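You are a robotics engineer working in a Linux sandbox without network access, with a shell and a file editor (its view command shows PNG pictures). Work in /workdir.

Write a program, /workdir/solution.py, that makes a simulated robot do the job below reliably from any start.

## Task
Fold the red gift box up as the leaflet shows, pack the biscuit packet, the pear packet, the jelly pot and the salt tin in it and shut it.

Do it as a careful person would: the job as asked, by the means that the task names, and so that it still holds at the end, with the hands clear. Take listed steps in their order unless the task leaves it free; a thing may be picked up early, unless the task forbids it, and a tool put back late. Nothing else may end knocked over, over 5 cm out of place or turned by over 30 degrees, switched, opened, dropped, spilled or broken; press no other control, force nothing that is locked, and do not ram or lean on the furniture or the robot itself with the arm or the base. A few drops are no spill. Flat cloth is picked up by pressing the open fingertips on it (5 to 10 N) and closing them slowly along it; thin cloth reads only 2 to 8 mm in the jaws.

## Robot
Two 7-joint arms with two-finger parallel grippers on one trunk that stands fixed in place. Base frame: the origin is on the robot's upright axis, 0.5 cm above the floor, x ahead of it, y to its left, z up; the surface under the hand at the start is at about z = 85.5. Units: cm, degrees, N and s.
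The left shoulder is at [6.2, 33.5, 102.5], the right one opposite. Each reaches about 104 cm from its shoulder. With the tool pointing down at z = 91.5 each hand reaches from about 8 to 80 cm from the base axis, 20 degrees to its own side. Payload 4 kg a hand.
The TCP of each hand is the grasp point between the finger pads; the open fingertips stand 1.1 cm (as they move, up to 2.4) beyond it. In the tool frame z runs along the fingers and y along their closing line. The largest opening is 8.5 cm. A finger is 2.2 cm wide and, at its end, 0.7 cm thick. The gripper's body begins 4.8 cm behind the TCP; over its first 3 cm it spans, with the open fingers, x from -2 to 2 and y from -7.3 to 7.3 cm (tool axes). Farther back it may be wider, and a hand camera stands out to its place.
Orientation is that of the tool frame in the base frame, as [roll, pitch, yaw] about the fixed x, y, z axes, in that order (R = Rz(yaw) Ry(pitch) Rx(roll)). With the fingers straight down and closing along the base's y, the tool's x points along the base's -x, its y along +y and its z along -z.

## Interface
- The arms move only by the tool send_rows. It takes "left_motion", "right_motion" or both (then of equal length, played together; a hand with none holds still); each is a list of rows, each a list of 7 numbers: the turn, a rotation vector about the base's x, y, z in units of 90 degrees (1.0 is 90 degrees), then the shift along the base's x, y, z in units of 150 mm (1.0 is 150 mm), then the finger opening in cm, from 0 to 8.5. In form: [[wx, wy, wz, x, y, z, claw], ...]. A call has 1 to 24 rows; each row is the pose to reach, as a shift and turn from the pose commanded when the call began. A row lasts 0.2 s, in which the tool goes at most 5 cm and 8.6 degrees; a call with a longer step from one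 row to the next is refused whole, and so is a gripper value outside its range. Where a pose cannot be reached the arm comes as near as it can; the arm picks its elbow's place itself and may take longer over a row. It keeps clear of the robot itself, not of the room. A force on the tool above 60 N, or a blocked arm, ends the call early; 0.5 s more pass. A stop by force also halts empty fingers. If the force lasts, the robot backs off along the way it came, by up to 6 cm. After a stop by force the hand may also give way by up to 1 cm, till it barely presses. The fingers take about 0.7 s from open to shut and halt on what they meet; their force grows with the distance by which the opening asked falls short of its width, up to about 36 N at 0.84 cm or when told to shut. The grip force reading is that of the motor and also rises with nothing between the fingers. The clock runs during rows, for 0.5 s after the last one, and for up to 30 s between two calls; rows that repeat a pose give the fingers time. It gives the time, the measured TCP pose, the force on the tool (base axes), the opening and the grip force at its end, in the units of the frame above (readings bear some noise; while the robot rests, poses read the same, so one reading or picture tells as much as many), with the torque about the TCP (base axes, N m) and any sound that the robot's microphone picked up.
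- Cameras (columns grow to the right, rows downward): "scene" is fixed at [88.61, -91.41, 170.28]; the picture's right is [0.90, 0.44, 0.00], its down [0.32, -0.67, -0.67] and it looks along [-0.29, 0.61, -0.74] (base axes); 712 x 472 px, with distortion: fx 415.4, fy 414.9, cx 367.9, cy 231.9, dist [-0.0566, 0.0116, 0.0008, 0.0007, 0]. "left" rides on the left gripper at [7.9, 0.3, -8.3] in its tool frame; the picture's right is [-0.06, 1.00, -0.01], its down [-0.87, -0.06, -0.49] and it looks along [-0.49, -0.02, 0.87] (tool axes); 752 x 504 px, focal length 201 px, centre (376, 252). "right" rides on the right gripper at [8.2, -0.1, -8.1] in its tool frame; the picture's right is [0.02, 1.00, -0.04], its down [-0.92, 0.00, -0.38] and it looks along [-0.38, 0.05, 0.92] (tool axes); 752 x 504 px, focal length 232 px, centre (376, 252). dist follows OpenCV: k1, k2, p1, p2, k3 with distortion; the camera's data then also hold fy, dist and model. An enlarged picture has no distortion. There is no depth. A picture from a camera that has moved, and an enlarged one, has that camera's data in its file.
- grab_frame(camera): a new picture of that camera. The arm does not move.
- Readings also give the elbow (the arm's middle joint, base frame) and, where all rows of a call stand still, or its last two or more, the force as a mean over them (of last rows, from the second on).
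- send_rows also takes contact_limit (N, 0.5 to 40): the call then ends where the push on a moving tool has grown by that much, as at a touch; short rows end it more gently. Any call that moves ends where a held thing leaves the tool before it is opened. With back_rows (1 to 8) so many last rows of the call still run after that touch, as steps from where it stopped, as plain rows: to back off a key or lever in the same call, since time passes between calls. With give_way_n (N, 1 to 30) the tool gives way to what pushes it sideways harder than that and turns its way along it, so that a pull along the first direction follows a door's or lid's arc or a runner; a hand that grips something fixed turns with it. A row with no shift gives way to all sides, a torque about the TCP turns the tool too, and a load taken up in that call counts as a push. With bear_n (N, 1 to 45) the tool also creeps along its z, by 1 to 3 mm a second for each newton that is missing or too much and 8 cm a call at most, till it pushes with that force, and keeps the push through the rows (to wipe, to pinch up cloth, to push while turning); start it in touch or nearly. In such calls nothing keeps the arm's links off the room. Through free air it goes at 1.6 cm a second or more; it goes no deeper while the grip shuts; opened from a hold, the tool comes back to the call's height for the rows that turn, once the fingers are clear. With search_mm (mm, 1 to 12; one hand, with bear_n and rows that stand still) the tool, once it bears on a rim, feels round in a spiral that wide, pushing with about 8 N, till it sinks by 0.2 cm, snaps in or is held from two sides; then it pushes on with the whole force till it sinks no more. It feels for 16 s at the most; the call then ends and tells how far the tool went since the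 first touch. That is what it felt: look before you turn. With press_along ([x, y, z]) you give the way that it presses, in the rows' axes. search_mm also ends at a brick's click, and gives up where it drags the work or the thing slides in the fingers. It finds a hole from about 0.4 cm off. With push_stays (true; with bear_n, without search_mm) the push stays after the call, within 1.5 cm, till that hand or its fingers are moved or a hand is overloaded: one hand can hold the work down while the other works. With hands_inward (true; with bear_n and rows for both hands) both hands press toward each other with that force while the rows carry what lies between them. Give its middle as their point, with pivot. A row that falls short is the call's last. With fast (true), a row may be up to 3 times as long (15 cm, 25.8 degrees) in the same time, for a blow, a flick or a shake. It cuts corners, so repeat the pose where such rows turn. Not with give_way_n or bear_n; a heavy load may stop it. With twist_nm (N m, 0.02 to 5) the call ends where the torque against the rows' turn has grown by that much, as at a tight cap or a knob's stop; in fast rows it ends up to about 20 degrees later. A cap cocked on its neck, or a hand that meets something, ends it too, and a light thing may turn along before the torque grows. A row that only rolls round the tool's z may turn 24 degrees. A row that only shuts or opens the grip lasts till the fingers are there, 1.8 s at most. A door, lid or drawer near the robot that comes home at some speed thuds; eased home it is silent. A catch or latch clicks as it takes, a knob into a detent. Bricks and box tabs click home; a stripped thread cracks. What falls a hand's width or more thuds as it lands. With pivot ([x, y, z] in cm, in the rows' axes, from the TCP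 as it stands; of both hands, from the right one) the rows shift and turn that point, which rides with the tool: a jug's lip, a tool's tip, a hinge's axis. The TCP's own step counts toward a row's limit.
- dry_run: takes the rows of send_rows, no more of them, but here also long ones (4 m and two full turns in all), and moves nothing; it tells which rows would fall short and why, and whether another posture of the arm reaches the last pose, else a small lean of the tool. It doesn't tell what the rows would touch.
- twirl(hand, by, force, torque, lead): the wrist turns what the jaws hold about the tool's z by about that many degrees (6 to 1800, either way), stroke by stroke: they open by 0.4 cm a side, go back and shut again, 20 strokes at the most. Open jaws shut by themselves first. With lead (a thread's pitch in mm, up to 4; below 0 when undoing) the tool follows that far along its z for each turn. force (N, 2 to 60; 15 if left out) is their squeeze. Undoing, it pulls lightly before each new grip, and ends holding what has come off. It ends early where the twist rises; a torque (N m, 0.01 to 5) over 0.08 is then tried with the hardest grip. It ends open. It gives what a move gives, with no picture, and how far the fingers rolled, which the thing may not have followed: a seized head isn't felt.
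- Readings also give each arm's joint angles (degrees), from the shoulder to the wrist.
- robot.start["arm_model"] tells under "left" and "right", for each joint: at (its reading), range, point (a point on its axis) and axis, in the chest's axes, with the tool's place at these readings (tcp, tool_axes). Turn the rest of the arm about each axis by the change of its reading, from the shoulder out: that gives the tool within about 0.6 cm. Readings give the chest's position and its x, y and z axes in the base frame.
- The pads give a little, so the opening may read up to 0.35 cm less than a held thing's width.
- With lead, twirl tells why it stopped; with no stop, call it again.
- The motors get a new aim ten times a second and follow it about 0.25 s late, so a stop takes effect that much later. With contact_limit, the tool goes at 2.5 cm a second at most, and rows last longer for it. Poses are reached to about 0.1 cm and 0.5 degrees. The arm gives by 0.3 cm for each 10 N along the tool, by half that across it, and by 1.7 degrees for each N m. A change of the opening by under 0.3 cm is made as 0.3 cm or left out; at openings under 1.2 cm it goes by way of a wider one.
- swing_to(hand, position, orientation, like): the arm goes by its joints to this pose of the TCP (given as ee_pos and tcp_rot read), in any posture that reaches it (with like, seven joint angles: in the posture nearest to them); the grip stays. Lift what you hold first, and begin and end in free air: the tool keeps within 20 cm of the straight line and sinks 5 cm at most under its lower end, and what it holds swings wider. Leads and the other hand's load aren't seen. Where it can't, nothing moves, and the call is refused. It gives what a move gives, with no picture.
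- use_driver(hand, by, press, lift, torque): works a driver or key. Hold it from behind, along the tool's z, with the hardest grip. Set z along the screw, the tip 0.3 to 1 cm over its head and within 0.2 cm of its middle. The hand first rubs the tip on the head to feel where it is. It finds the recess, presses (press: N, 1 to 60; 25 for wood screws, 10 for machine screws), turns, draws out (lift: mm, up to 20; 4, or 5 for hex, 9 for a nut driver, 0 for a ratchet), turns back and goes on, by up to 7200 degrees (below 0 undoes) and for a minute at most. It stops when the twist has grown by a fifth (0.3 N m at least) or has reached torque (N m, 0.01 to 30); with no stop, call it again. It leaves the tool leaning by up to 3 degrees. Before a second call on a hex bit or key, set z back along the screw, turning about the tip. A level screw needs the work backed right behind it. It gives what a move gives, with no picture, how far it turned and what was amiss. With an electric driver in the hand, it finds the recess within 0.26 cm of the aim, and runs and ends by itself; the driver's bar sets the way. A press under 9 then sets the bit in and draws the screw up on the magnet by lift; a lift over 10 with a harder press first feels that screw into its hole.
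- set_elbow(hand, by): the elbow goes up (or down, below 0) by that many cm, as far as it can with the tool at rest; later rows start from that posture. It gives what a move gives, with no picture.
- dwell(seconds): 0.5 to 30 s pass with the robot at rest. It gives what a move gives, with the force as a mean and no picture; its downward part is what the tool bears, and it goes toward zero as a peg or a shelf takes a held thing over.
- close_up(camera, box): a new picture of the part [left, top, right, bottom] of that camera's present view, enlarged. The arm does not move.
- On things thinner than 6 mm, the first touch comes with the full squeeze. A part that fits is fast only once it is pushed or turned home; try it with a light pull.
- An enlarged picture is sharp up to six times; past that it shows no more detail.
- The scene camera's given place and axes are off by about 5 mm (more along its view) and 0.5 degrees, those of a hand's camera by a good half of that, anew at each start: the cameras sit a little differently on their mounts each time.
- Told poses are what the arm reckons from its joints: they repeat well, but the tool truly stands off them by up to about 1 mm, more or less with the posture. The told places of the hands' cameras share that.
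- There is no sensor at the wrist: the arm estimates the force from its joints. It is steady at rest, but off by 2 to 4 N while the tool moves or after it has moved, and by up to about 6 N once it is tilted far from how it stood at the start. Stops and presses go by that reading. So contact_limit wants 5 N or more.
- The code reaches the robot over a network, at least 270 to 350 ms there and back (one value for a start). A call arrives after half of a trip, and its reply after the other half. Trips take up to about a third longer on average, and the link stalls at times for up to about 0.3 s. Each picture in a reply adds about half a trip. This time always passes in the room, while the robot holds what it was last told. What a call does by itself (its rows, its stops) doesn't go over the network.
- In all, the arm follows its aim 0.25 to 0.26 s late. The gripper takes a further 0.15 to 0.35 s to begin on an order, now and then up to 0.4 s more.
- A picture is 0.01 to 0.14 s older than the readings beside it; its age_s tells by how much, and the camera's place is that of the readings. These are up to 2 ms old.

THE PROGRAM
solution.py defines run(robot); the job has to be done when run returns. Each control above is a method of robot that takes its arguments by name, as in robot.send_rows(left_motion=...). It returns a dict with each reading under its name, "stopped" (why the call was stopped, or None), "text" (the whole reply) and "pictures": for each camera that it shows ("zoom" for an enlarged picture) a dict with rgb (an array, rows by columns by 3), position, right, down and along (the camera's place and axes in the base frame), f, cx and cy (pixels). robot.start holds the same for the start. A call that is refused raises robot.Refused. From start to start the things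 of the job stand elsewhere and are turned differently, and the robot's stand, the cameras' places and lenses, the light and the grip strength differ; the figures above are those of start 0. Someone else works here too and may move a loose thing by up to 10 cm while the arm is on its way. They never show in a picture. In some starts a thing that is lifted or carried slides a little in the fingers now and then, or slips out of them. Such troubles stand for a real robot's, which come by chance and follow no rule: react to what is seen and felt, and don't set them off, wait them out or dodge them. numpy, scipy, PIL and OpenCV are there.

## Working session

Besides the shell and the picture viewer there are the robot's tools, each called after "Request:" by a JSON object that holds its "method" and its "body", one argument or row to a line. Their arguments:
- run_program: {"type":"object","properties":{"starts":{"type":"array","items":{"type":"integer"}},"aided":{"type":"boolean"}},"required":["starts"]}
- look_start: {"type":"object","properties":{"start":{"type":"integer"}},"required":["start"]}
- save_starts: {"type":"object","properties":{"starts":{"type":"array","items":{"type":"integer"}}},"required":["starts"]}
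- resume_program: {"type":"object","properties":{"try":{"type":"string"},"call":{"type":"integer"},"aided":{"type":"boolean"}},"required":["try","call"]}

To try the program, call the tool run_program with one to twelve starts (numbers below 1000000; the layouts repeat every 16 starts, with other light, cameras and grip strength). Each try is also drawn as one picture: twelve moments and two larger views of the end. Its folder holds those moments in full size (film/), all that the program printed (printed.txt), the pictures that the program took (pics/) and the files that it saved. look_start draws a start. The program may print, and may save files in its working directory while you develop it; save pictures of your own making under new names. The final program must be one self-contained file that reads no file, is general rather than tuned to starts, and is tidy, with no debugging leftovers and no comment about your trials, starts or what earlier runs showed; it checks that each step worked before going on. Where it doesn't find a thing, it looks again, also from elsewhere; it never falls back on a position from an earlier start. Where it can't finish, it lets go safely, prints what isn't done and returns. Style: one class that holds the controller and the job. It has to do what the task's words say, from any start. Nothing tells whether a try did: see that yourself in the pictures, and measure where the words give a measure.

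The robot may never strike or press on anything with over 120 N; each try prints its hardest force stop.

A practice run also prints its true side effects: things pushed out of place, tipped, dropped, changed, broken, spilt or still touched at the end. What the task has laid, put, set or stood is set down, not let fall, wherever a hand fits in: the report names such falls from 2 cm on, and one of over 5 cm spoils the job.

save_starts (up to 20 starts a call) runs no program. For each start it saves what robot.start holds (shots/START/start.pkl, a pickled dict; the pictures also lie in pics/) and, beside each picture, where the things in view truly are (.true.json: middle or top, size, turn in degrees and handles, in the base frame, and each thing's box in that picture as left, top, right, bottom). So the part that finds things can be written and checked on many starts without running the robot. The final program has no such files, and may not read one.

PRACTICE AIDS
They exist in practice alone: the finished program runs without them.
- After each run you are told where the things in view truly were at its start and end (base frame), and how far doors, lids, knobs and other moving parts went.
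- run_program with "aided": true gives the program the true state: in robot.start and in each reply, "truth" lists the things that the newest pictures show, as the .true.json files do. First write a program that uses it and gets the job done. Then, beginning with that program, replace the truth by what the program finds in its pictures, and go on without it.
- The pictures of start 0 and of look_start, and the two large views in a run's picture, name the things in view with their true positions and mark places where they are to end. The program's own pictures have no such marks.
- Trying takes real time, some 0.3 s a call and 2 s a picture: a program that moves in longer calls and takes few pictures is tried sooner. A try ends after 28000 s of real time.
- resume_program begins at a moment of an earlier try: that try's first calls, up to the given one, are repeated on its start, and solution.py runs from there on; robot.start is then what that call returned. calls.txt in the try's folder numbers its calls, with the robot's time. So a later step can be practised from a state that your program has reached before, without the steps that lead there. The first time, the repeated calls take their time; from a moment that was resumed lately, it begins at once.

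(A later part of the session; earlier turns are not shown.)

Request:
{"method": "resume_program", "body": {
  "try": "029_start0",
  "call": 57,
  "aided": true
}}

```text
start 0: the program ran to its end; ended at 245 s after 21 calls; force stops 0; side effects: gift box right back ear is still touched; picture: runs/031_start0/film.png
truly, at the start (base frame, cm): red gift box middle [51.0, -11.0, 85.6], turned -90.0 degrees; biscuit packet middle [57.9, 25.7, 88.0], turned 13.0 degrees; red gift box inside top [51.4, -11.0, 85.7], turned -90.0 degrees; pear packet middle [58.0, 16.9, 87.9], turned 37.0 degrees; jelly pot middle [49.5, 16.2, 88.5], turned 45.0 degrees; salt tin middle [47.8, 25.2, 88.0], turned 12.0 degrees; red gift box front wall middle [42.0, -11.0, 85.6], turned to 0.0 degrees (shut 90.0, open 0.0); red gift box left front ear middle [42.2, 1.6, 85.6], turned to -0.0 degrees (shut 90.0, open 0.0); red gift box right front ear middle [42.1, -23.5, 85.6], turned to -0.0 degrees (shut 90.0, open 0.0); red gift box left outer wall middle [51.1, 2.0, 85.6], turned to 0.0 degrees (shut 90.0, open 0.0); red gift box right outer wall middle [50.9, -24.0, 85.6], turned to 0.0 degrees (shut 90.0, open 0.0); red gift box left wall top middle [51.1, 5.1, 85.6], turned to 0.0 degrees (shut 90.0, open 0.0); red gift box right wall top middle [50.9, -27.1, 85.6], turned to 0.0 degrees (shut 90.0, open 0.0); red gift box left inner wall middle [51.1, 8.2, 85.6], turned to 0.0 degrees (shut 90.0, open 0.0); red gift box back wall middle [60.0, -11.1, 85.6], turned to -0.0 degrees (shut 90.0, open 0.0); red gift box right inner wall middle [50.9, -30.2, 85.6], turned to 0.0 degrees (shut 90.0, open 0.0)
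truly, at the end (base frame, cm): red gift box middle [51.0, -10.6, 85.7], turned -92.0 degrees; biscuit packet middle [57.9, 25.7, 88.0], turned 13.0 degrees; red gift box inside top [51.4, -10.6, 85.8], turned -92.0 degrees; pear packet middle [58.0, 16.9, 87.9], turned 37.0 degrees; salt tin middle [47.8, 25.2, 88.0], turned 12.0 degrees; red gift box right back ear middle [54.0, -20.7, 88.4], turned to 87.5 degrees (shut 90.0, open 0.0); red gift box left inner wall middle [51.4, -1.1, 88.8], turned to 96.3 degrees (shut 90.0, open 0.0); red gift box left outer wall middle [51.4, -0.6, 88.7], turned to 89.5 degrees (shut 90.0, open 0.0); red gift box left wall top middle [51.4, -0.8, 91.6], turned to 83.0 degrees (shut 90.0, open 0.0); red gift box left back ear middle [54.9, -0.9, 88.6], turned to 89.5 degrees (shut 90.0, open 0.0); red gift box right outer wall middle [50.5, -23.6, 85.7], turned to 3.1 degrees (shut 90.0, open 0.0); red gift box right front ear middle [47.0, -20.4, 88.5], turned to 89.0 degrees (shut 90.0, open 0.0); red gift box right wall top middle [50.3, -26.7, 85.9], turned to 0.3 degrees (shut 90.0, open 0.0); red gift box right lid wing middle [56.9, -22.4, 97.6], turned to 0.0 degrees (shut 90.0, open 0.0); red gift box right inner wall middle [50.2, -29.8, 86.0], turned to -0.0 degrees (shut 90.0, open 0.0); red gift box left lid wing middle [57.9, 0.4, 97.8], turned to -1.1 degrees (shut 90.0, open 0.0)
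truly, parts that move: red gift box front wall turns from 90 (shut) to 0 (open) degrees: 0 at the start, 0 to 85.4 on the way, 85.4 at the end; red gift box left front ear turns from 90 (shut) to 0 (open) degrees: -0 at the start, -0 to 90.1 on the way, 89.5 at the end; red gift box right front ear turns from 90 (shut) to 0 (open) degrees: -0 at the start, -0 to 89 on the way, 89 at the end; red gift box left outer wall turns from 90 (shut) to 0 (open) degrees: 0 at the start, 0 to 90.4 on the way, 89.5 at the end; red gift box right outer wall turns from 90 (shut) to 0 (open) degrees: 0 at the start, 0 to 3.4 on the way, 3.1 at the end; red gift box left wall top turns from 90 (shut) to 0 (open) degrees: 0 at the start, 0 to 104 on the way, 83 at the end; red gift box right wall top turns from 90 (shut) to 0 (open) degrees: 0 at the start, 0 to 0.3 on the way, 0.3 at the end; red gift box left inner wall turns from 90 (shut) to 0 (open) degrees: 0 at the start, 0 to 106.8 on the way, 96.3 at the end
ease r[4.18, -9.89, 1.57] F[-0.6, -0.6, 1.9] g0.22 BW=89.9 RFE=89 RBE=88.4 RO=3.2 LT=4 LI=1 LW=-1.1 box[0.0, 0.0, 0.2] 0 t0
back r[4.26, -9.88, 1.68] F[-1.8, 0.4, 2.4] g0.22 BW=87 RFE=89 RBE=88.6 RO=3.2 LT=4 LI=1 LW=-1.1 box[0.0, 0.0, 0.1] 0 t0
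press r[4.26, -9.87, 1.64] F[-2.4, -1.0, 17.1] g0.22 BW=88.3 RFE=89 RBE=88.8 RO=3.2 LT=4 LI=1 LW=-1.1 box[-0.0, 0.1, 0.2] 0 t0
up l[1.29, 13.4, 8.9] F[1.3, 0.1, 1.9] g4.25 LFE=88.4 RFE=89 LBE=88.9 RBE=88.9 LO=81 RO=3.2 LT=6.9 LI=2.2 LW=-1.1 box[0.0, 0.0, 0.2] 0 t1
70 l[1.29, 11.01, 8.75] F[1.5, 0.3, 2.2] g4.21 LFE=90 RFE=89 LBE=90 RBE=89 LO=90.4 RO=3.2 LT=12.5 LI=6.6 LW=-1.1 box[-0.1, -0.0, 0.2] 0 t1
50 l[1.3, 9.76, 8.14] F[1.8, 2.5, 2.5] g4.21 LFE=90.1 RFE=89 LBE=90 RBE=89.1 LO=90.4 RO=3.2 LT=27.5 LI=13.5 LW=-1.1 box[-0.1, -0.1, 0.2] 0 t1
30 l[1.29, 8.89, 7.09] F[2.2, 1.1, 3.7] g4.25 LFE=90.1 RFE=89 LBE=90 RBE=89.2 LO=90.4 RO=3.2 LT=48 LI=13.1 LW=-1.1 box[-0.1, -0.1, 0.2] 0 t0
10 l[1.29, 8.42, 5.82] F[1.7, 0.4, 4.4] g4.25 LFE=90.1 RFE=89 LBE=90 RBE=89.3 LO=90.4 RO=3.2 LT=70.2 LI=12.5 LW=-1.1 box[-0.1, -0.1, 0.1] 0 t0
0 l[1.33, 8.31, 5.07] F[1.0, 1.3, 5.1] g4.25 LFE=89.9 RFE=89 LBE=89.8 RBE=89.2 LO=90.3 RO=3.2 LT=84.1 LI=11.1 LW=-1.1 box[-0.1, -0.1, 0.1] 0 t0
20 l[1.14, 8.34, 4.19] F[0.6, -0.8, 2.7] g4.25 LFE=89.6 RFE=89 LBE=89.6 RBE=88.9 LO=90 RO=3.2 LT=101.1 LI=11 LW=-1.1 box[0.0, -0.1, 0.1] 0 t0
10 l[1.03, 8.21, 3.38] F[0.7, -1.7, 1.9] g4.25 LFE=89.7 RFE=89 LBE=89.7 RBE=88.6 LO=90.2 RO=3.2 LT=103.2 LI=21.9 LW=-1.1 box[0.0, 0.0, 0.1] 0 t0
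0 l[0.91, 8.24, 2.65] F[0.0, -2.5, 4.1] g4.25 LFE=90 RFE=89 LBE=90 RBE=88.3 LO=90.4 RO=3.2 LT=104 LI=31 box[0.1, 0.0, 0.1] -1 t0
3.4 l[0.89, 8.63, 2.23] F[0.4, -2.9, 1.9] g3.46 LFE=90 RFE=89 LBE=90 RBE=88.1 LO=90.4 RO=3.2 LT=103.5 LI=42.1 box[0.1, 0.0, 0.2] -1 t0
2.6 l[0.96, 9.01, 2.19] F[0.6, -3.1, 0.5] g2.56 LFE=90 RFE=89 LBE=90 RBE=87.6 LO=90.4 RO=3.2 LT=103.5 LI=50.8 box[0.2, 0.1, 0.2] -1 t0
1.8 l[0.87, 9.37, 2.2] F[1.6, -5.0, 1.1] g1.84 LFE=89.5 RFE=89 LBE=89.5 RBE=87.6 LO=89.5 RO=3.1 LT=101 LI=62.4 box[0.2, 0.1, 0.2] -1 t1
1.2 l[0.98, 9.63, 2.27] F[1.9, -5.2, 1.0] g1.44 LFE=89.5 RFE=89 LBE=89.5 RBE=87.3 LO=89.2 RO=3.1 LT=85.7 LI=83.7 box[0.2, 0.1, 0.2] -2 t1
0.3 l[0.87, 9.98, 2.2] F[-0.7, -3.1, -0.2] g0.68 LFE=89.6 RFE=89 LBE=89.6 RBE=87.6 LO=89.8 RO=3.1 LT=73.5 LI=106.8 box[0.2, 0.2, 0.2] -1 t0
open l[0.92, 10.04, 2.27] F[0.4, -2.4, -1.0] g2.99 LFE=89.5 RFE=89 LBE=89.5 RBE=87.5 LO=89.5 RO=3.1 LT=82.9 LI=96.4 box[0.2, 0.2, 0.2] -1 t1
```

```bash
cd /workdir && cat dev/lib.py && cat dev/ph.py && cat dev/e5.py && cat dev/e6.py
```

```text
import numpy as np, cv2, time
from scipy.spatial.transform import Rotation as Rot, Slerp
A=np.array
def unit(v):
    v=A(v,float); return v/np.linalg.norm(v)
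def frame(z,y):
    z=unit(z); y=A(y,float); y=unit(y-z*(y@z)); return np.column_stack([np.cross(y,z),y,z])
def rot(axis,deg): return Rot.from_rotvec(unit(axis)*np.radians(deg)).as_matrix()
DOWN=np.diag([1.,-1,-1])
def tool(yaw,lean=0,toward=0):
    t=np.radians(toward)
    return rot([-np.sin(t),np.cos(t),0],lean)@rot([0,0,1],yaw)@DOWN
def split(h,p,R):
    up=-R[:,2]; ax=np.cross([0,0,1],up); n=np.linalg.norm(ax)
    lean=ax/max(n,1e-9)*np.arctan2(n,up[2])
    x=Rot.from_rotvec(-lean).apply(R[:,0])
    w=p+30*up
    az=np.degrees(np.arctan2(w[1]-(33.5 if h=='left' else -33.5),w[0]-6))
    yaw=(np.degrees(np.arctan2(x[1],x[0]))-az+180)%360-180+az
    return lean,yaw
def join(lean,yaw): return Rot.from_rotvec(lean).as_matrix()@rot([0,0,1],yaw)@DOWN
class Bot:
    def __init__(s,robot):
        s.r=robot; s.last=robot.start; s.cmd={}
        for h in ('left','right'):
            p,R=s.pose(h); s.cmd[h]=[p,R,0 if s.last[h+'_finger_gap']<1 else min(8.5,s.last[h+'_finger_gap'])]
    def pose(s,h):
        return A(s.last[h+'_ee_pos'],float),Rot.from_euler('xyz',s.last[h+'_tcp_rot'],degrees=True).as_matrix()
    def sync(s,h):
        s.cmd[h][:2]=s.pose(h)
    def path(s,h,wps,v=3.0,w=7.0):
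        p0,R0,g0=s.cmd[h]; out=[]
        for wp in wps:
            p,R,g=(list(wp)+[None,None])[:3]
            p=p0 if p is None else A(p,float); R=R0 if R is None else R; g=g0 if g is None else g
            l0,y0=split(h,p0,R0); l1,y1=split(h,p,R)
            n=max(1,int(np.ceil(max(np.linalg.norm(p-p0)/v,(np.degrees(np.linalg.norm(l1-l0))+abs(y1-y0))/w))))
            for i in range(1,n+1):
                t=i/n; out.append((p0+(p-p0)*t,join(l0+(l1-l0)*t,y0+(y1-y0)*t),g))
            p0,R0,g0=p,R,g
        return out
    def rows(s,h,poses):
        p0,R0,_=s.cmd[h]
        return [[float(x) for x in (*(Rot.from_matrix(R@R0.T).as_rotvec()/(np.pi/2)),*((p-p0)/15),g)] for p,R,g in poses]
    def play(s,paths,**kw):
        n=max(len(p) for p in paths.values())
        paths={h:p+[p[-1]]*(n-len(p)) for h,p in paths.items()}
        for i in range(0,n,24):
            s.last=s.r.send_rows(**{h+'_motion':s.rows(h,p[i:i+24]) for h,p in paths.items()},**kw)
            for h,p in paths.items(): s.cmd[h]=list(p[i:i+24][-1])
            for l in s.last['text'].split('\n'):
                if not l.startswith(('left_','right_','clock','chest')) and 'joints allow' not in l: print('  !',l[:150])
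            if s.last['stopped']:
                for h in paths: s.sync(h)
                return False
        return True
    def go(s,h,*wps,v=3.0,w=7.0,**kw):
        return s.play({h:s.path(h,wps,v,w)},**kw)
    def show(s,tag='',hs=('left','right')):
        for h in hs:
            p,R=s.pose(h)
            print(tag,h,'p',p,'err',np.round(p-s.cmd[h][0],2),'rerr',round(np.degrees(Rot.from_matrix(R@s.cmd[h][1].T).magnitude()),1),'F',s.last[h+'_contact_force'],'gap',s.last[h+'_finger_gap'],s.last[h+'_gripper_force'],'q',s.last[h+'_joint angles'])
SH={'front wall':'FW','back wall':'BW','left front ear':'LFE','right front ear':'RFE','left back ear':'LBE','right back ear':'RBE','left outer wall':'LO','right outer wall':'RO','left wall top':'LT','right wall top':'RT','left inner wall':'LI','right inner wall':'RI','lid':'LID','tuck flap':'TF','left lid wing':'LW','right lid wing':'RW'}
def tr(r,tag=''):
    o={};bx=''
    for t in r.get('truth',[]):
        if t['name']=='red gift box': bx=(t['centre'],t['yaw'],t['tilt'])
        elif t['name'][13:] in SH: o[SH[t['name'][13:]]]=t['now']
    print(tag,bx,' '.join(f'{k}={o[k]:g}' for k in SH.values() if k in o))
def fo(b,h): return f"{h[0]} {b.last[h+'_ee_pos']} F{b.last[h+'_contact_force']}"
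def tipz(g): return -3.27+np.sqrt(5.7**2-(g/2-0.55)**2)
def sind(a): return np.sin(np.radians(a))
def cosd(a): return np.cos(np.radians(a))
class Box:
    def __init__(s,x,y,yaw,z): s.o=A([x,y,z]); s.R=rot([0,0,1],yaw); s.yaw=yaw
    def P(s,p): return s.o+s.R@A(p,float)
    def wp(s,p,R,g=0,off=(0,0,0)):
        Rw=s.R@R; return (s.P(p)-Rw@(A(off,float)+[0,0,tipz(g)]),Rw,g)
    def rep(s,b,h):
        p,R=b.pose(h); g=b.last[h+'_finger_gap']
        return f"{h[0]}{(s.R.T@(p+R[:,2]*tipz(g)-s.o)).round(2).tolist()} F{(s.R.T@A(b.last[h+'_contact_force'])).round(1).tolist()} g{g}"
def press(b,h,f=18,**kw):
    rad=unit(b.cmd[h][0][:2]-[6,33.5 if h=='left' else -33.5])
    b.play({h:[tuple(b.cmd[h])]*5},bear_n=f,push_stays=True,press_along=unit([*(-0.35*rad),-1]).tolist(),**kw); b.sync(h)
def an(b,*ks):
    o={SH[t['name'][13:]]:t['now'] for t in b.last.get('truth',[]) if t['name'][13:] in SH}
    return ' '.join(f'{k}={o[k]:g}' for k in (ks or SH.values()) if k in o and (ks or abs(o[k])>0.5))
def bx(b,B):
    for t in b.last.get('truth',[]):
        if t['name']=='red gift box': return f"box{(B.R.T@(A(t['centre'])-B.o)).round(1).tolist()} {t['yaw']+90-B.yaw:.0f} t{t['tilt']}"
def turn(wp,pt,axis,deg):
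    Q=rot(axis,deg); return (pt+Q@(wp[0]-pt),Q@wp[1],wp[2])
def arc(wp,pt,axis,deg,step=4):
    n=max(1,int(np.ceil(abs(deg)/step))); return [turn(wp,pt,axis,deg*i/n) for i in range(1,n+1)]
def grip(b,h,g,n=2):
    p,R,_=b.cmd[h]; b.play({h:[(p,R,g)]*n})
def truebox(b,z=None):
    for t in b.last.get('truth',[]):
        if t['name']=='red gift box': return Box(t['centre'][0],t['centre'][1],t['yaw']+90,t['foot_top_z'][0] if z is None else z)
class Job:
    def __init__(s,robot,z=None):
        s.r=robot; s.b=Bot(robot); s.B=truebox(s.b,z); s.z=s.B.o[2]
    def st(s,h,t=''):
        b=s.b; print(t,s.B.rep(b,h),an(b),bx(b,s.B))
    def hold(s,t=8): s.b.last=s.r.dwell(seconds=t)
    def off(s,h,d=(0,0,0)):
        b=s.b; p,R,g=b.cmd[h]; b.go(h,(p+[0,0,4],R,g),(p+[0,0,12],R,g),(p+[0,0,16]+d,R,g),v=2); b.sync(h)
    def refresh(s): s.B=truebox(s.b,s.z) or s.B
    def lift(s,h,H,az,r,pre):
        # H hinge point, az outward azimuth
        b,B=s.b,s.B; e=A([cosd(az),sind(az),0]); R=tool((az+360)%360-180); o=(1.1,0,0)
        W=lambda d,z:B.wp(A(H)+e*d+[0,0,z],R,0,o)
        b.go(h,W(r+0.7,8),w=8)
        for k in range(5):
            b.go(h,W(r+0.7,2),W(r+0.6,0.4),W(r+0.6,-0.2),W(r+0.5,-0.2),W(r-0.3,-0.2),W(r-0.8,-0.2)); d=0.8
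            for i in range(4):
                f=(B.R@e)@b.last[h+'_contact_force']
                if f>pre-2: break
                d+=(pre-f)/14; b.go(h,W(r-d,-0.2))
            s.st(h,'pre')
            shift=r-(B.R@e)@(b.pose(h)[0]-W(0,0)[0]); d-=shift
            b.go(h,*[W(r*cosd(a)-shift-d*min(1,(64-a)/40),r*sind(a)) for a in range(0,41,4)]); s.st(h,'lift')
            if (B.R@e)@b.last[h+'_contact_force']>2.5: return
    def A1(s):
        b,B=s.b,s.B; h='right'; RL=tool(90,35,90); o=(1.1,0,0); R=tool(0)
        b.go(h,B.wp([-16,-8,20],R,0,o),w=8)
        b.go('left',B.wp([4.5,5.5,12],RL,0,o),B.wp([4.5,5.5,0.5],RL,0,o)); press(b,'left',40); s.st('left','hold')
        s.lift(h,[-6.1,5.5,0],180,5.83,20)
        s.refresh(); B=s.B
        b.go(h,B.wp([-7,5.5,3.4],R,0,o),B.wp([-11.5,5.5,3.4],R,0,o),B.wp([-11.5,-1.8,2.2],R,0,o),B.wp([-8,-1.8,3.4],R,0,o),B.wp([-2.7,-1.8,3.4],R,0,o),B.wp([-1.85,-1.8,2.1],R,0,o),v=1.2); s.hold(); s.st(h,'over')
        b.go(h,B.wp([-3.5,-1.8,4],R,0,o),B.wp([-8.5,-1.8,4],R,0,o),B.wp([-8.5,-1.8,8],R,0,o),v=2); s.st(h,'back')
        s.refresh(); B=s.B
        s.ear(h,-1,-1,90,lambda e:R)
        s.refresh(); B=s.B
        s.lift(h,[8.2,-9.85,0],-90,5.72,12)
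        R=tool(90)
        b.go(h,B.wp([8.2,-9,3.4],R,0,o),B.wp([8.2,-6.8,3.3],R,0,o),B.wp([8.2,-5.9,2.3],R,0,o),v=1); s.hold(); s.st(h,'over')
        b.go(h,B.wp([8.2,-8,4.3],R,0,o),B.wp([8.2,-12,4.3],R,0,o),B.wp([8.2,-12,8],R,0,o),v=2); s.st(h,'back')
        s.refresh()
    def ear(s,h,su,sv,phi,Rf,top=155,a=4.3,z=2.6):
        b,B=s.b,s.B
        def W(e,dz=0):
            R=Rf(e); nrm=A([su*cosd(e),sv*sind(e),0]); n=1.1*abs(R[:,0]@nrm)+1.2*abs(R[:,1]@nrm)
            al=a*sind(e)-n*cosd(e); vv=9.85+a*cosd(e)+n*sind(e)
            return B.wp([su*(6.1+z*cosd(phi)-al),sv*vv,z+dz],R)
        e0=-25 if su>0 else -55
        b.go(h,W(e0,6),w=8); b.go(h,*[W(e) for e in range(e0,top+1,10)]); s.hold(); s.st(h,'ear')
        b.go(h,*[W(e) for e in range(top-15,49,-15)],W(50,6)); s.st(h,'ear back')
    def A2(s):
        b,B=s.b,s.B; h='right'
        H=B.P([6.1,0,0.1]); V=B.R[:,1]; phi=0
        for l0,l1 in ((-20,42),(-25,41)):
            a,hh=2.0,2.1
            tip=A([6.1+hh*cosd(phi)-a*sind(phi),-9.85,hh*sind(phi)+a*cosd(phi)]); R=tool(0,l0,180)
            b.go(h,B.wp(tip-R[:,2]*6,R,6),w=8); b.go(h,B.wp(tip-R[:,2]*0.55,R,6),v=1.5)
            grip(b,h,0); s.st(h,'pinch')
            if phi: s.off('left',(-3,10,0))
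            b.go(h,*arc(b.cmd[h],H,-V,l1-l0)); s.st(h,'stroke')
            top=phi+l1-l0
            if top<88:
                s.hold(); phi=0.6*top-6
                b.go(h,*arc(b.cmd[h],H,-V,phi-top)); grip(b,h,5); s.st(h,'open')
                p,R,g=b.cmd[h]; b.go(h,(p-R[:,2]*3,R,g))
        press(b,h,35); s.st(h,'pressed'); s.refresh()
    def A3(s):
        h='left'
        s.ear(h,-1,1,90,lambda e:tool(60,20,130))
        s.refresh()
        s.b.go(h,s.B.wp([0,19,10],tool(0,45,115)),s.B.wp([8.5,18,9],tool(0,45,115)))
        s.ear(h,1,1,90,lambda e:tool(max(0,e)*0.7,45-max(0,e)*0.15,115+max(0,e)*0.25))
        s.refresh()
    def A4(s):
        b,B=s.b,s.B; h='left'; U=B.R[:,0]; E=B.P([0,-10.05,0])
        R=rot([0,1,0],-10)@tool(-90,45,90); u=1
        b.go(h,B.wp([u,22,12],tool(0,30,130)),B.wp([u,25,9],R),w=8)
        p,Rr,g=b.cmd['right']; b.go('right',(p+[0.6,0.15,1.8],Rr,g)); s.st('right','ease')
        b.cmd['right'][0]=p
        b.go('right',*arc(b.cmd['right'],E,U,15,2)); s.st('right','tilt')
        b.go(h,B.wp([u,24,6.5],R),B.wp([u,22,4.5],R),B.wp([u,19,2.8],R),v=1); s.st(h,'under')
        b.go('right',*arc(b.cmd['right'],E,U,-15,2)); s.st('right','untilt')
        press(b,'right',35); s.st('right','press'); s.refresh(); B=s.B
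        o=(1.1,0,0)
        b.go(h,*[B.wp([u,10.2+r*cosd(a),r*sind(a)],R,0,o) for r,a in ((8.5,30),(8,40),(7,50),(6,60),(5,70),(5,80),(5,92))],v=1); s.hold(); s.st(h,'up')
        s.r.grab_frame(camera='right')
        b.go(h,*[B.wp([u,10.2+r*cosd(a),r*sind(a)],R,0,o) for r,a in ((6,70),(9,50),(14,40))],v=1); s.st(h,'back')
    def A5(s):
        b,B=s.b,s.B; h='left'; u=1; g=4.2
        def W(v,z,lam,g=g):
            return B.wp([u,v,z],rot([0,1,0],-22)@tool(0,lam,90),g,(0,g/2,0))
        b.go(h,W(21,10,30),w=8)
        b.go(h,W(18,8,30),W(15,9.3,30),W(11.5,9.9,30),v=1); s.st(h,'up')
        for a in (70,50,30,10,0):
            b.go(h,W(10.4-4*cosd(a),6.0+4*sind(a),30),v=0.7); s.st(h,a)
        s.r.grab_frame(camera='right')
        for lam,z in ((20,4.8),(10,3.7),(0,2.6)):
            b.go(h,W(10.25-g*cosd(lam),z,lam),v=0.5,w=3); s.st(h,lam)
        for gg in (3.4,2.6,1.8,1.2,0.3):
            b.go(h,W(10.25-max(gg,0.5),2.2,0,gg),W(10.25-max(gg,0.5),2.2,0,gg)); s.st(h,gg)
        s.r.grab_frame(camera='right')
        grip(b,h,3); s.st(h,'open')
def run(robot):
    j=Job(robot); j.A1(); j.A2(); j.A3(); j.A4(); j.A5()
def run(robot):
    j=Job(robot,85.5); b,B=j.b,j.B; h='right'
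    p,Rr,g=b.cmd['right']; b.go('right',(p+[0.6,0.15,1.8],Rr,g)); b.cmd['right'][0]=p; j.st(h,'ease')
    b.go(h,*arc(b.cmd[h],B.P([6.1,0,0.1]),B.R[:,1],3)); j.st(h,'back')
    press(b,h,15); j.st(h,'press'); j.refresh()
    j.A5()
```

```bash
cd /workdir && ls; cat last; ls $(./last); tail -30 $(./last)/printed.txt; cat dev/vis.py; cat dev/fit0.py
```

```text
dev
last
mont.py
pics
runs
shots
solution.py
start0
summ.py
#!/bin/bash
ls -d /workdir/runs/* | tail -${1:-1} | head -1
calls.txt
film
film.png
pics
printed.txt
solution.py
ease r[4.18, -9.89, 1.57] F[-0.6, -0.6, 1.9] g0.22 BW=89.9 RFE=89 RBE=88.4 RO=3.2 LT=4 LI=1 LW=-1.1 box[0.0, 0.0, 0.2] 0 t0
back r[4.26, -9.88, 1.68] F[-1.8, 0.4, 2.4] g0.22 BW=87 RFE=89 RBE=88.6 RO=3.2 LT=4 LI=1 LW=-1.1 box[0.0, 0.0, 0.1] 0 t0
press r[4.26, -9.87, 1.64] F[-2.4, -1.0, 17.1] g0.22 BW=88.3 RFE=89 RBE=88.8 RO=3.2 LT=4 LI=1 LW=-1.1 box[-0.0, 0.1, 0.2] 0 t0
up l[1.29, 13.4, 8.9] F[1.3, 0.1, 1.9] g4.25 LFE=88.4 RFE=89 LBE=88.9 RBE=88.9 LO=81 RO=3.2 LT=6.9 LI=2.2 LW=-1.1 box[0.0, 0.0, 0.2] 0 t1
70 l[1.29, 11.01, 8.75] F[1.5, 0.3, 2.2] g4.21 LFE=90 RFE=89 LBE=90 RBE=89 LO=90.4 RO=3.2 LT=12.5 LI=6.6 LW=-1.1 box[-0.1, -0.0, 0.2] 0 t1
50 l[1.3, 9.76, 8.14] F[1.8, 2.5, 2.5] g4.21 LFE=90.1 RFE=89 LBE=90 RBE=89.1 LO=90.4 RO=3.2 LT=27.5 LI=13.5 LW=-1.1 box[-0.1, -0.1, 0.2] 0 t1
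30 l[1.29, 8.89, 7.09] F[2.2, 1.1, 3.7] g4.25 LFE=90.1 RFE=89 LBE=90 RBE=89.2 LO=90.4 RO=3.2 LT=48 LI=13.1 LW=-1.1 box[-0.1, -0.1, 0.2] 0 t0
10 l[1.29, 8.42, 5.82] F[1.7, 0.4, 4.4] g4.25 LFE=90.1 RFE=89 LBE=90 RBE=89.3 LO=90.4 RO=3.2 LT=70.2 LI=12.5 LW=-1.1 box[-0.1, -0.1, 0.1] 0 t0
0 l[1.33, 8.31, 5.07] F[1.0, 1.3, 5.1] g4.25 LFE=89.9 RFE=89 LBE=89.8 RBE=89.2 LO=90.3 RO=3.2 LT=84.1 LI=11.1 LW=-1.1 box[-0.1, -0.1, 0.1] 0 t0
20 l[1.14, 8.34, 4.19] F[0.6, -0.8, 2.7] g4.25 LFE=89.6 RFE=89 LBE=89.6 RBE=88.9 LO=90 RO=3.2 LT=101.1 LI=11 LW=-1.1 box[0.0, -0.1, 0.1] 0 t0
10 l[1.03, 8.21, 3.38] F[0.7, -1.7, 1.9] g4.25 LFE=89.7 RFE=89 LBE=89.7 RBE=88.6 LO=90.2 RO=3.2 LT=103.2 LI=21.9 LW=-1.1 box[0.0, 0.0, 0.1] 0 t0
0 l[0.91, 8.24, 2.65] F[0.0, -2.5, 4.1] g4.25 LFE=90 RFE=89 LBE=90 RBE=88.3 LO=90.4 RO=3.2 LT=104 LI=31 box[0.1, 0.0, 0.1] -1 t0
3.4 l[0.89, 8.63, 2.23] F[0.4, -2.9, 1.9] g3.46 LFE=90 RFE=89 LBE=90 RBE=88.1 LO=90.4 RO=3.2 LT=103.5 LI=42.1 box[0.1, 0.0, 0.2] -1 t0
2.6 l[0.96, 9.01, 2.19] F[0.6, -3.1, 0.5] g2.56 LFE=90 RFE=89 LBE=90 RBE=87.6 LO=90.4 RO=3.2 LT=103.5 LI=50.8 box[0.2, 0.1, 0.2] -1 t0
1.8 l[0.87, 9.37, 2.2] F[1.6, -5.0, 1.1] g1.84 LFE=89.5 RFE=89 LBE=89.5 RBE=87.6 LO=89.5 RO=3.1 LT=101 LI=62.4 box[0.2, 0.1, 0.2] -1 t1
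1.2 l[0.98, 9.63, 2.27] F[1.9, -5.2, 1.0] g1.44 LFE=89.5 RFE=89 LBE=89.5 RBE=87.3 LO=89.2 RO=3.1 LT=85.7 LI=83.7 box[0.2, 0.1, 0.2] -2 t1
0.3 l[0.87, 9.98, 2.2] F[-0.7, -3.1, -0.2] g0.68 LFE=89.6 RFE=89 LBE=89.6 RBE=87.6 LO=89.8 RO=3.1 LT=73.5 LI=106.8 box[0.2, 0.2, 0.2] -1 t0
open l[0.92, 10.04, 2.27] F[0.4, -2.4, -1.0] g2.99 LFE=89.5 RFE=89 LBE=89.5 RBE=87.5 LO=89.5 RO=3.1 LT=82.9 LI=96.4 box[0.2, 0.2, 0.2] -1 t1
import numpy as np, cv2, json
from PIL import Image
A=np.array
def load(fn):
    c=json.load(open(fn[:-4]+'.json')); c={k:(A(v) if isinstance(v,list) else v) for k,v in c.items()}
    c['rgb']=A(Image.open(fn).convert('RGB')); return c
def proj(c,P):
    d=P-c['position']; z=d@c['along']
    return np.stack([c['cx']+c['f']*(d@c['right'])/z,c['cy']+c['f']*(d@c['down'])/z],-1)
def rect(c,x0,x1,y0,y1,z,s=20):
    X,Y=np.meshgrid(np.arange(x1,x0,-1/s),np.arange(y1,y0,-1/s),indexing='ij')
    uv=proj(c,np.stack([X,Y,X*0+z],-1)).astype(np.float32)-0.5
    return cv2.remap(c['rgb'],uv[...,0],uv[...,1],cv2.INTER_CUBIC)
import sys; sys.path.insert(0,'dev')
from vis import *
import glob
from scipy.spatial.transform import Rotation as Rot
from scipy.optimize import least_squares
from scipy.ndimage import map_coordinates, gaussian_filter
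f=sorted(glob.glob('runs/004_start0/pics/*.png'))
cams=[load(x) for x in [f[1]]+f[3:8]]
half=A([(-11.8,1.3),(-11.8,9.7),(-11.65,10.1),(-11.5,13.0),(-10.1,15.5),(-6.7,15.5),(-5.85,16.4),(-5.5,22),(5.5,22),(5.85,16.4),(6.7,15.5),(10.1,15.5),(11.5,13),(11.65,10.8),(12.6,10.8),(13.7,12),(15.2,13.1),(17.2,14.3),(21.65,14.3),(23.45,9.4),(24.1,8.9),(27.6,8.9),(29.1,7.3),(29.1,0)])
segs=[0,2,3,4,6,7,8,10,11,12,14,15,16,17,18,20,22]
def corr(c,x):
    M=np.column_stack([c['right'],c['down'],c['along']]); M2=M@Rot.from_rotvec(x[:3]).as_matrix()
    return dict(c,position=c['position']+M@x[3:6],right=M2[:,0],down=M2[:,1],along=M2[:,2],f=c['f']*(1+x[6]))
def pts(x):
    h=half+x[10:].reshape(-1,2); P=[];N=[]
    for i in segs:
        a,b=h[i],h[i+1]; n=int(np.linalg.norm(half[i]-half[i+1])/0.3)+2
        for t in np.linspace(0.12,0.88,n) if i!=7 else [0.04,0.35,0.4,0.45,0.5,0.55,0.6,0.65,0.96]:
            d=(b-a)/np.linalg.norm(b-a)
            for s in (1,-1): P.append((a+(b-a)*t)*[1,s]); N.append(A([-d[1],d[0]*s]))
    c,s=np.cos(x[9]),np.sin(x[9]); R=A([[c,-s],[s,c]])
    P=A(P)@R.T+x[7:9]; N=A(N)@R.T
    return np.c_[P,P[:,0]*0+85.62],np.c_[N,P[:,0]*0]
x=np.zeros(10+half.size); x[7:9]=51,-11
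for it,w in enumerate([1.0,0.6,0.3,0.3]):
    P,N=pts(x); obs=[]
    for c in cams:
        cc=corr(c,x); im=c['rgb'].astype(float); S=gaussian_filter(im[...,0]-1.6*im[...,1],0.7)
        t=np.linspace(-w,w,41); uv=proj(cc,P[:,None]+N[:,None]*t[None,:,None])
        pr=map_coordinates(S,[uv[...,1]-0.5,uv[...,0]-0.5],order=3,cval=np.nan)
        g=pr[:,:-2]-pr[:,2:]; ok=np.isfinite(pr).all(1)&(pr[:,0]>20)&(pr[:,-1]<-15)
        br=map_coordinates(im[...,0],[uv[:,-1,1],uv[:,-1,0]],order=1); ok&=br>110
        k=np.nan_to_num(g).argmax(1)+1; obs.append((ok,uv[np.arange(len(P)),k]))
    def res(x):
        P,N=pts(x); r=[]
        for c,(ok,uv) in zip(cams,obs):
            c=corr(c,x); d=c['along']+((uv[:,:1]-c['cx'])*c['right']+(uv[:,1:]-c['cy'])*c['down'])/c['f']
            Q=c['position']+d*((85.62-c['position'][2])/d[:,2:]); r.append(((Q-P)*N).sum(1)[ok])
        return np.r_[np.concatenate(r),x[10:]*0.05]
    o=least_squares(res,x,loss='soft_l1',f_scale=0.04); x=o.x
    print(len(o.fun),np.median(abs(o.fun)),np.degrees(x[:3]).round(2),x[3:7].round(3),x[7:9].round(2),np.degrees(x[9]))
print((half+x[10:].reshape(-1,2)).round(2).tolist())
def view(c,u0,u1,v0,v1,s):
    U,V=np.meshgrid(np.arange(u1,u0,-1/s),np.arange(v1,v0,-1/s),indexing='ij'); cs,sn=np.cos(x[9]),np.sin(x[9])
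    uv=proj(corr(c,x),np.stack([x[7]+cs*U-sn*V,x[8]+sn*U+cs*V,U*0+85.65],-1)).astype(np.float32)-0.5
    a=cv2.remap(c['rgb'],uv[...,0],uv[...,1],cv2.INTER_CUBIC)
    for i in range(u1-u0):
        cv2.putText(a,str(u1-i),(0,i*s+4),0,0.4,(255,255,255))
        for j in range(v1-v0): cv2.circle(a,(j*s,i*s),1,(0,255,255),-1); cv2.putText(a,str(j-v1),(j*s-5,12),0,0.4,(255,255,255))
    return a
Image.fromarray(view(cams[4],0,19,-23,-7,44)).save('pics/m.png')
```

```bash
cd /workdir && ls $(./last)/pics $(./last)/film; tail -5 $(./last)/calls.txt | cut -c1-400; cat shots/0/pics/000_scene.true.json | head -c 5000
```

```text
/workdir/runs/031_start0/film:
00_206s.png
01_206s.png
02_218s.png
03_218s.png
04_218s.png
05_231s.png
06_231s.png
07_245s.png
08_245s.png
09_245s.png
10_245s.png
11_245s.png

/workdir/runs/031_start0/pics:
096_right.json
096_right.png
106_right.json
106_right.png
74 239.3 s send_rows
75 241.0 s send_rows
76 242.7 s send_rows
77 243.1 s grab_frame
78 245.1 s send_rows
{"time_s": 0.0, "things": [{"name": "red gift box", "centre": [51.0, -11.0, 85.6], "size": [20.1, 12.2, 0.2], "yaw": -90.0, "tilt": 0, "foot_top_z": [85.5, 85.7], "box": [340, 180, 407, 235]}, {"name": "biscuit packet", "centre": [57.9, 25.7, 88.0], "size": [7.9, 4.8, 2.5], "yaw": 13.0, "tilt": 0, "foot_top_z": [86.8, 89.3], "box": [426, 132, 452, 148]}, {"name": "red gift box inside", "top": [51.4, -11.0, 85.7], "size": [16.2, 9.6], "yaw": -90.0}, {"name": "pear packet", "centre": [58.0, 16.9, 87.9], "size": [6.5, 3.7, 2.3], "yaw": 37.0, "tilt": 0, "foot_top_z": [86.8, 89.0], "box": [419, 147, 441, 162]}, {"name": "jelly pot", "centre": [49.5, 16.2, 88.5], "size": [4.8, 4.8, 3.4], "yaw": 45.0, "tilt": 0, "foot_top_z": [86.8, 90.2], "box": [399, 139, 413, 156]}, {"name": "salt tin", "centre":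 [47.8, 25.2, 88.0], "size": [4.5, 4.5, 2.5], "yaw": 12.0, "tilt": 0, "foot_top_z": [86.8, 89.3], "box": [405, 127, 418, 140]}, {"name": "red gift box front wall", "centre": [42.0, -11.0, 85.6], "moves": "turns", "axis": [0.0, 1.0, 0.0], "pivot": [44.9, -11.0, 85.6], "now": 0.0, "shut_open": [90.0, 0.0], "box": [323, 175, 371, 221]}, {"name": "red gift box left front ear", "centre": [42.2, 1.6, 85.6], "handles": [[42.6, 3.8, 85.6]], "moves": "turns", "axis": [1.0, 0.0, 0.0], "pivot": [42.0, -1.1, 85.6], "now": -0.0, "shut_open": [90.0, 0.0], "box": [355, 167, 377, 180]}, {"name": "red gift box right front ear", "centre": [42.1, -23.5, 85.6], "handles": [[42.5, -25.7, 85.6]], "moves": "turns", "axis": [-1.0, 0.0, 0.0], "pivot": [41.9, -20.8, 85.6], "now": -0.0, "shut_open": [90.0, 0.0], "box": [318, 214, 340, 234]}, {"name": "red gift box left outer wall", "centre": [51.1, 2.0, 85.6], "moves": "turns", "axis": [1.0, 0.0, 0.0], "pivot": [51.0, -0.9, 85.6], "now": 0.0, "shut_open": [90.0, 0.0], "box": [371, 170, 414, 192]}, {"name": "red gift box right outer wall", "centre": [50.9, -24.0, 85.6], "moves": "turns", "axis": [-1.0, 0.0, 0.0], "pivot": [50.9, -21.1, 85.6], "now": 0.0, "shut_open": [90.0, 0.0], "box": [329, 221, 378, 250]}, {"name": "red gift box left wall top", "centre": [51.1, 5.1, 85.6], "moves": "turns", "axis": [1.0, 0.0, 0.0], "pivot": [51.1, 4.9, 85.6], "now": 0.0, "shut_open": [90.0, 0.0], "box": [379, 169, 414, 180]}, {"name": "red gift box right wall top", "centre": [50.9, -27.1, 85.6], "moves": "turns", "axis": [-1.0, 0.0, 0.0], "pivot": [50.9, -26.9, 85.6], "now": 0.0, "shut_open": [90.0, 0.0], "box": [330, 235, 369, 250]}, {"name": "red gift box left inner wall", "centre": [51.1, 8.2, 85.6], "handles": [[51.1, 10.3, 85.6]], "moves": "turns", "axis":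 [1.0, 0.0, 0.0], "pivot": [51.1, 5.3, 85.6], "now": 0.0, "shut_open": [90.0, 0.0], "box": [380, 159, 420, 179]}, {"name": "red gift box back wall", "centre": [60.0, -11.1, 85.6], "moves": "turns", "axis": [0.0, -1.0, 0.0], "pivot": [57.1, -11.0, 85.6], "now": -0.0, "shut_open": [90.0, 0.0], "box": [379, 192, 424, 242]}, {"name": "red gift box right inner wall", "centre": [50.9, -30.2, 85.6], "handles": [[50.9, -32.3, 85.6]], "moves": "turns", "axis": [-1.0, 0.0, 0.0], "pivot": [50.9, -27.4, 85.6], "now": 0.0, "shut_open": [90.0, 0.0], "box": [321, 236, 368, 265]}]}
```

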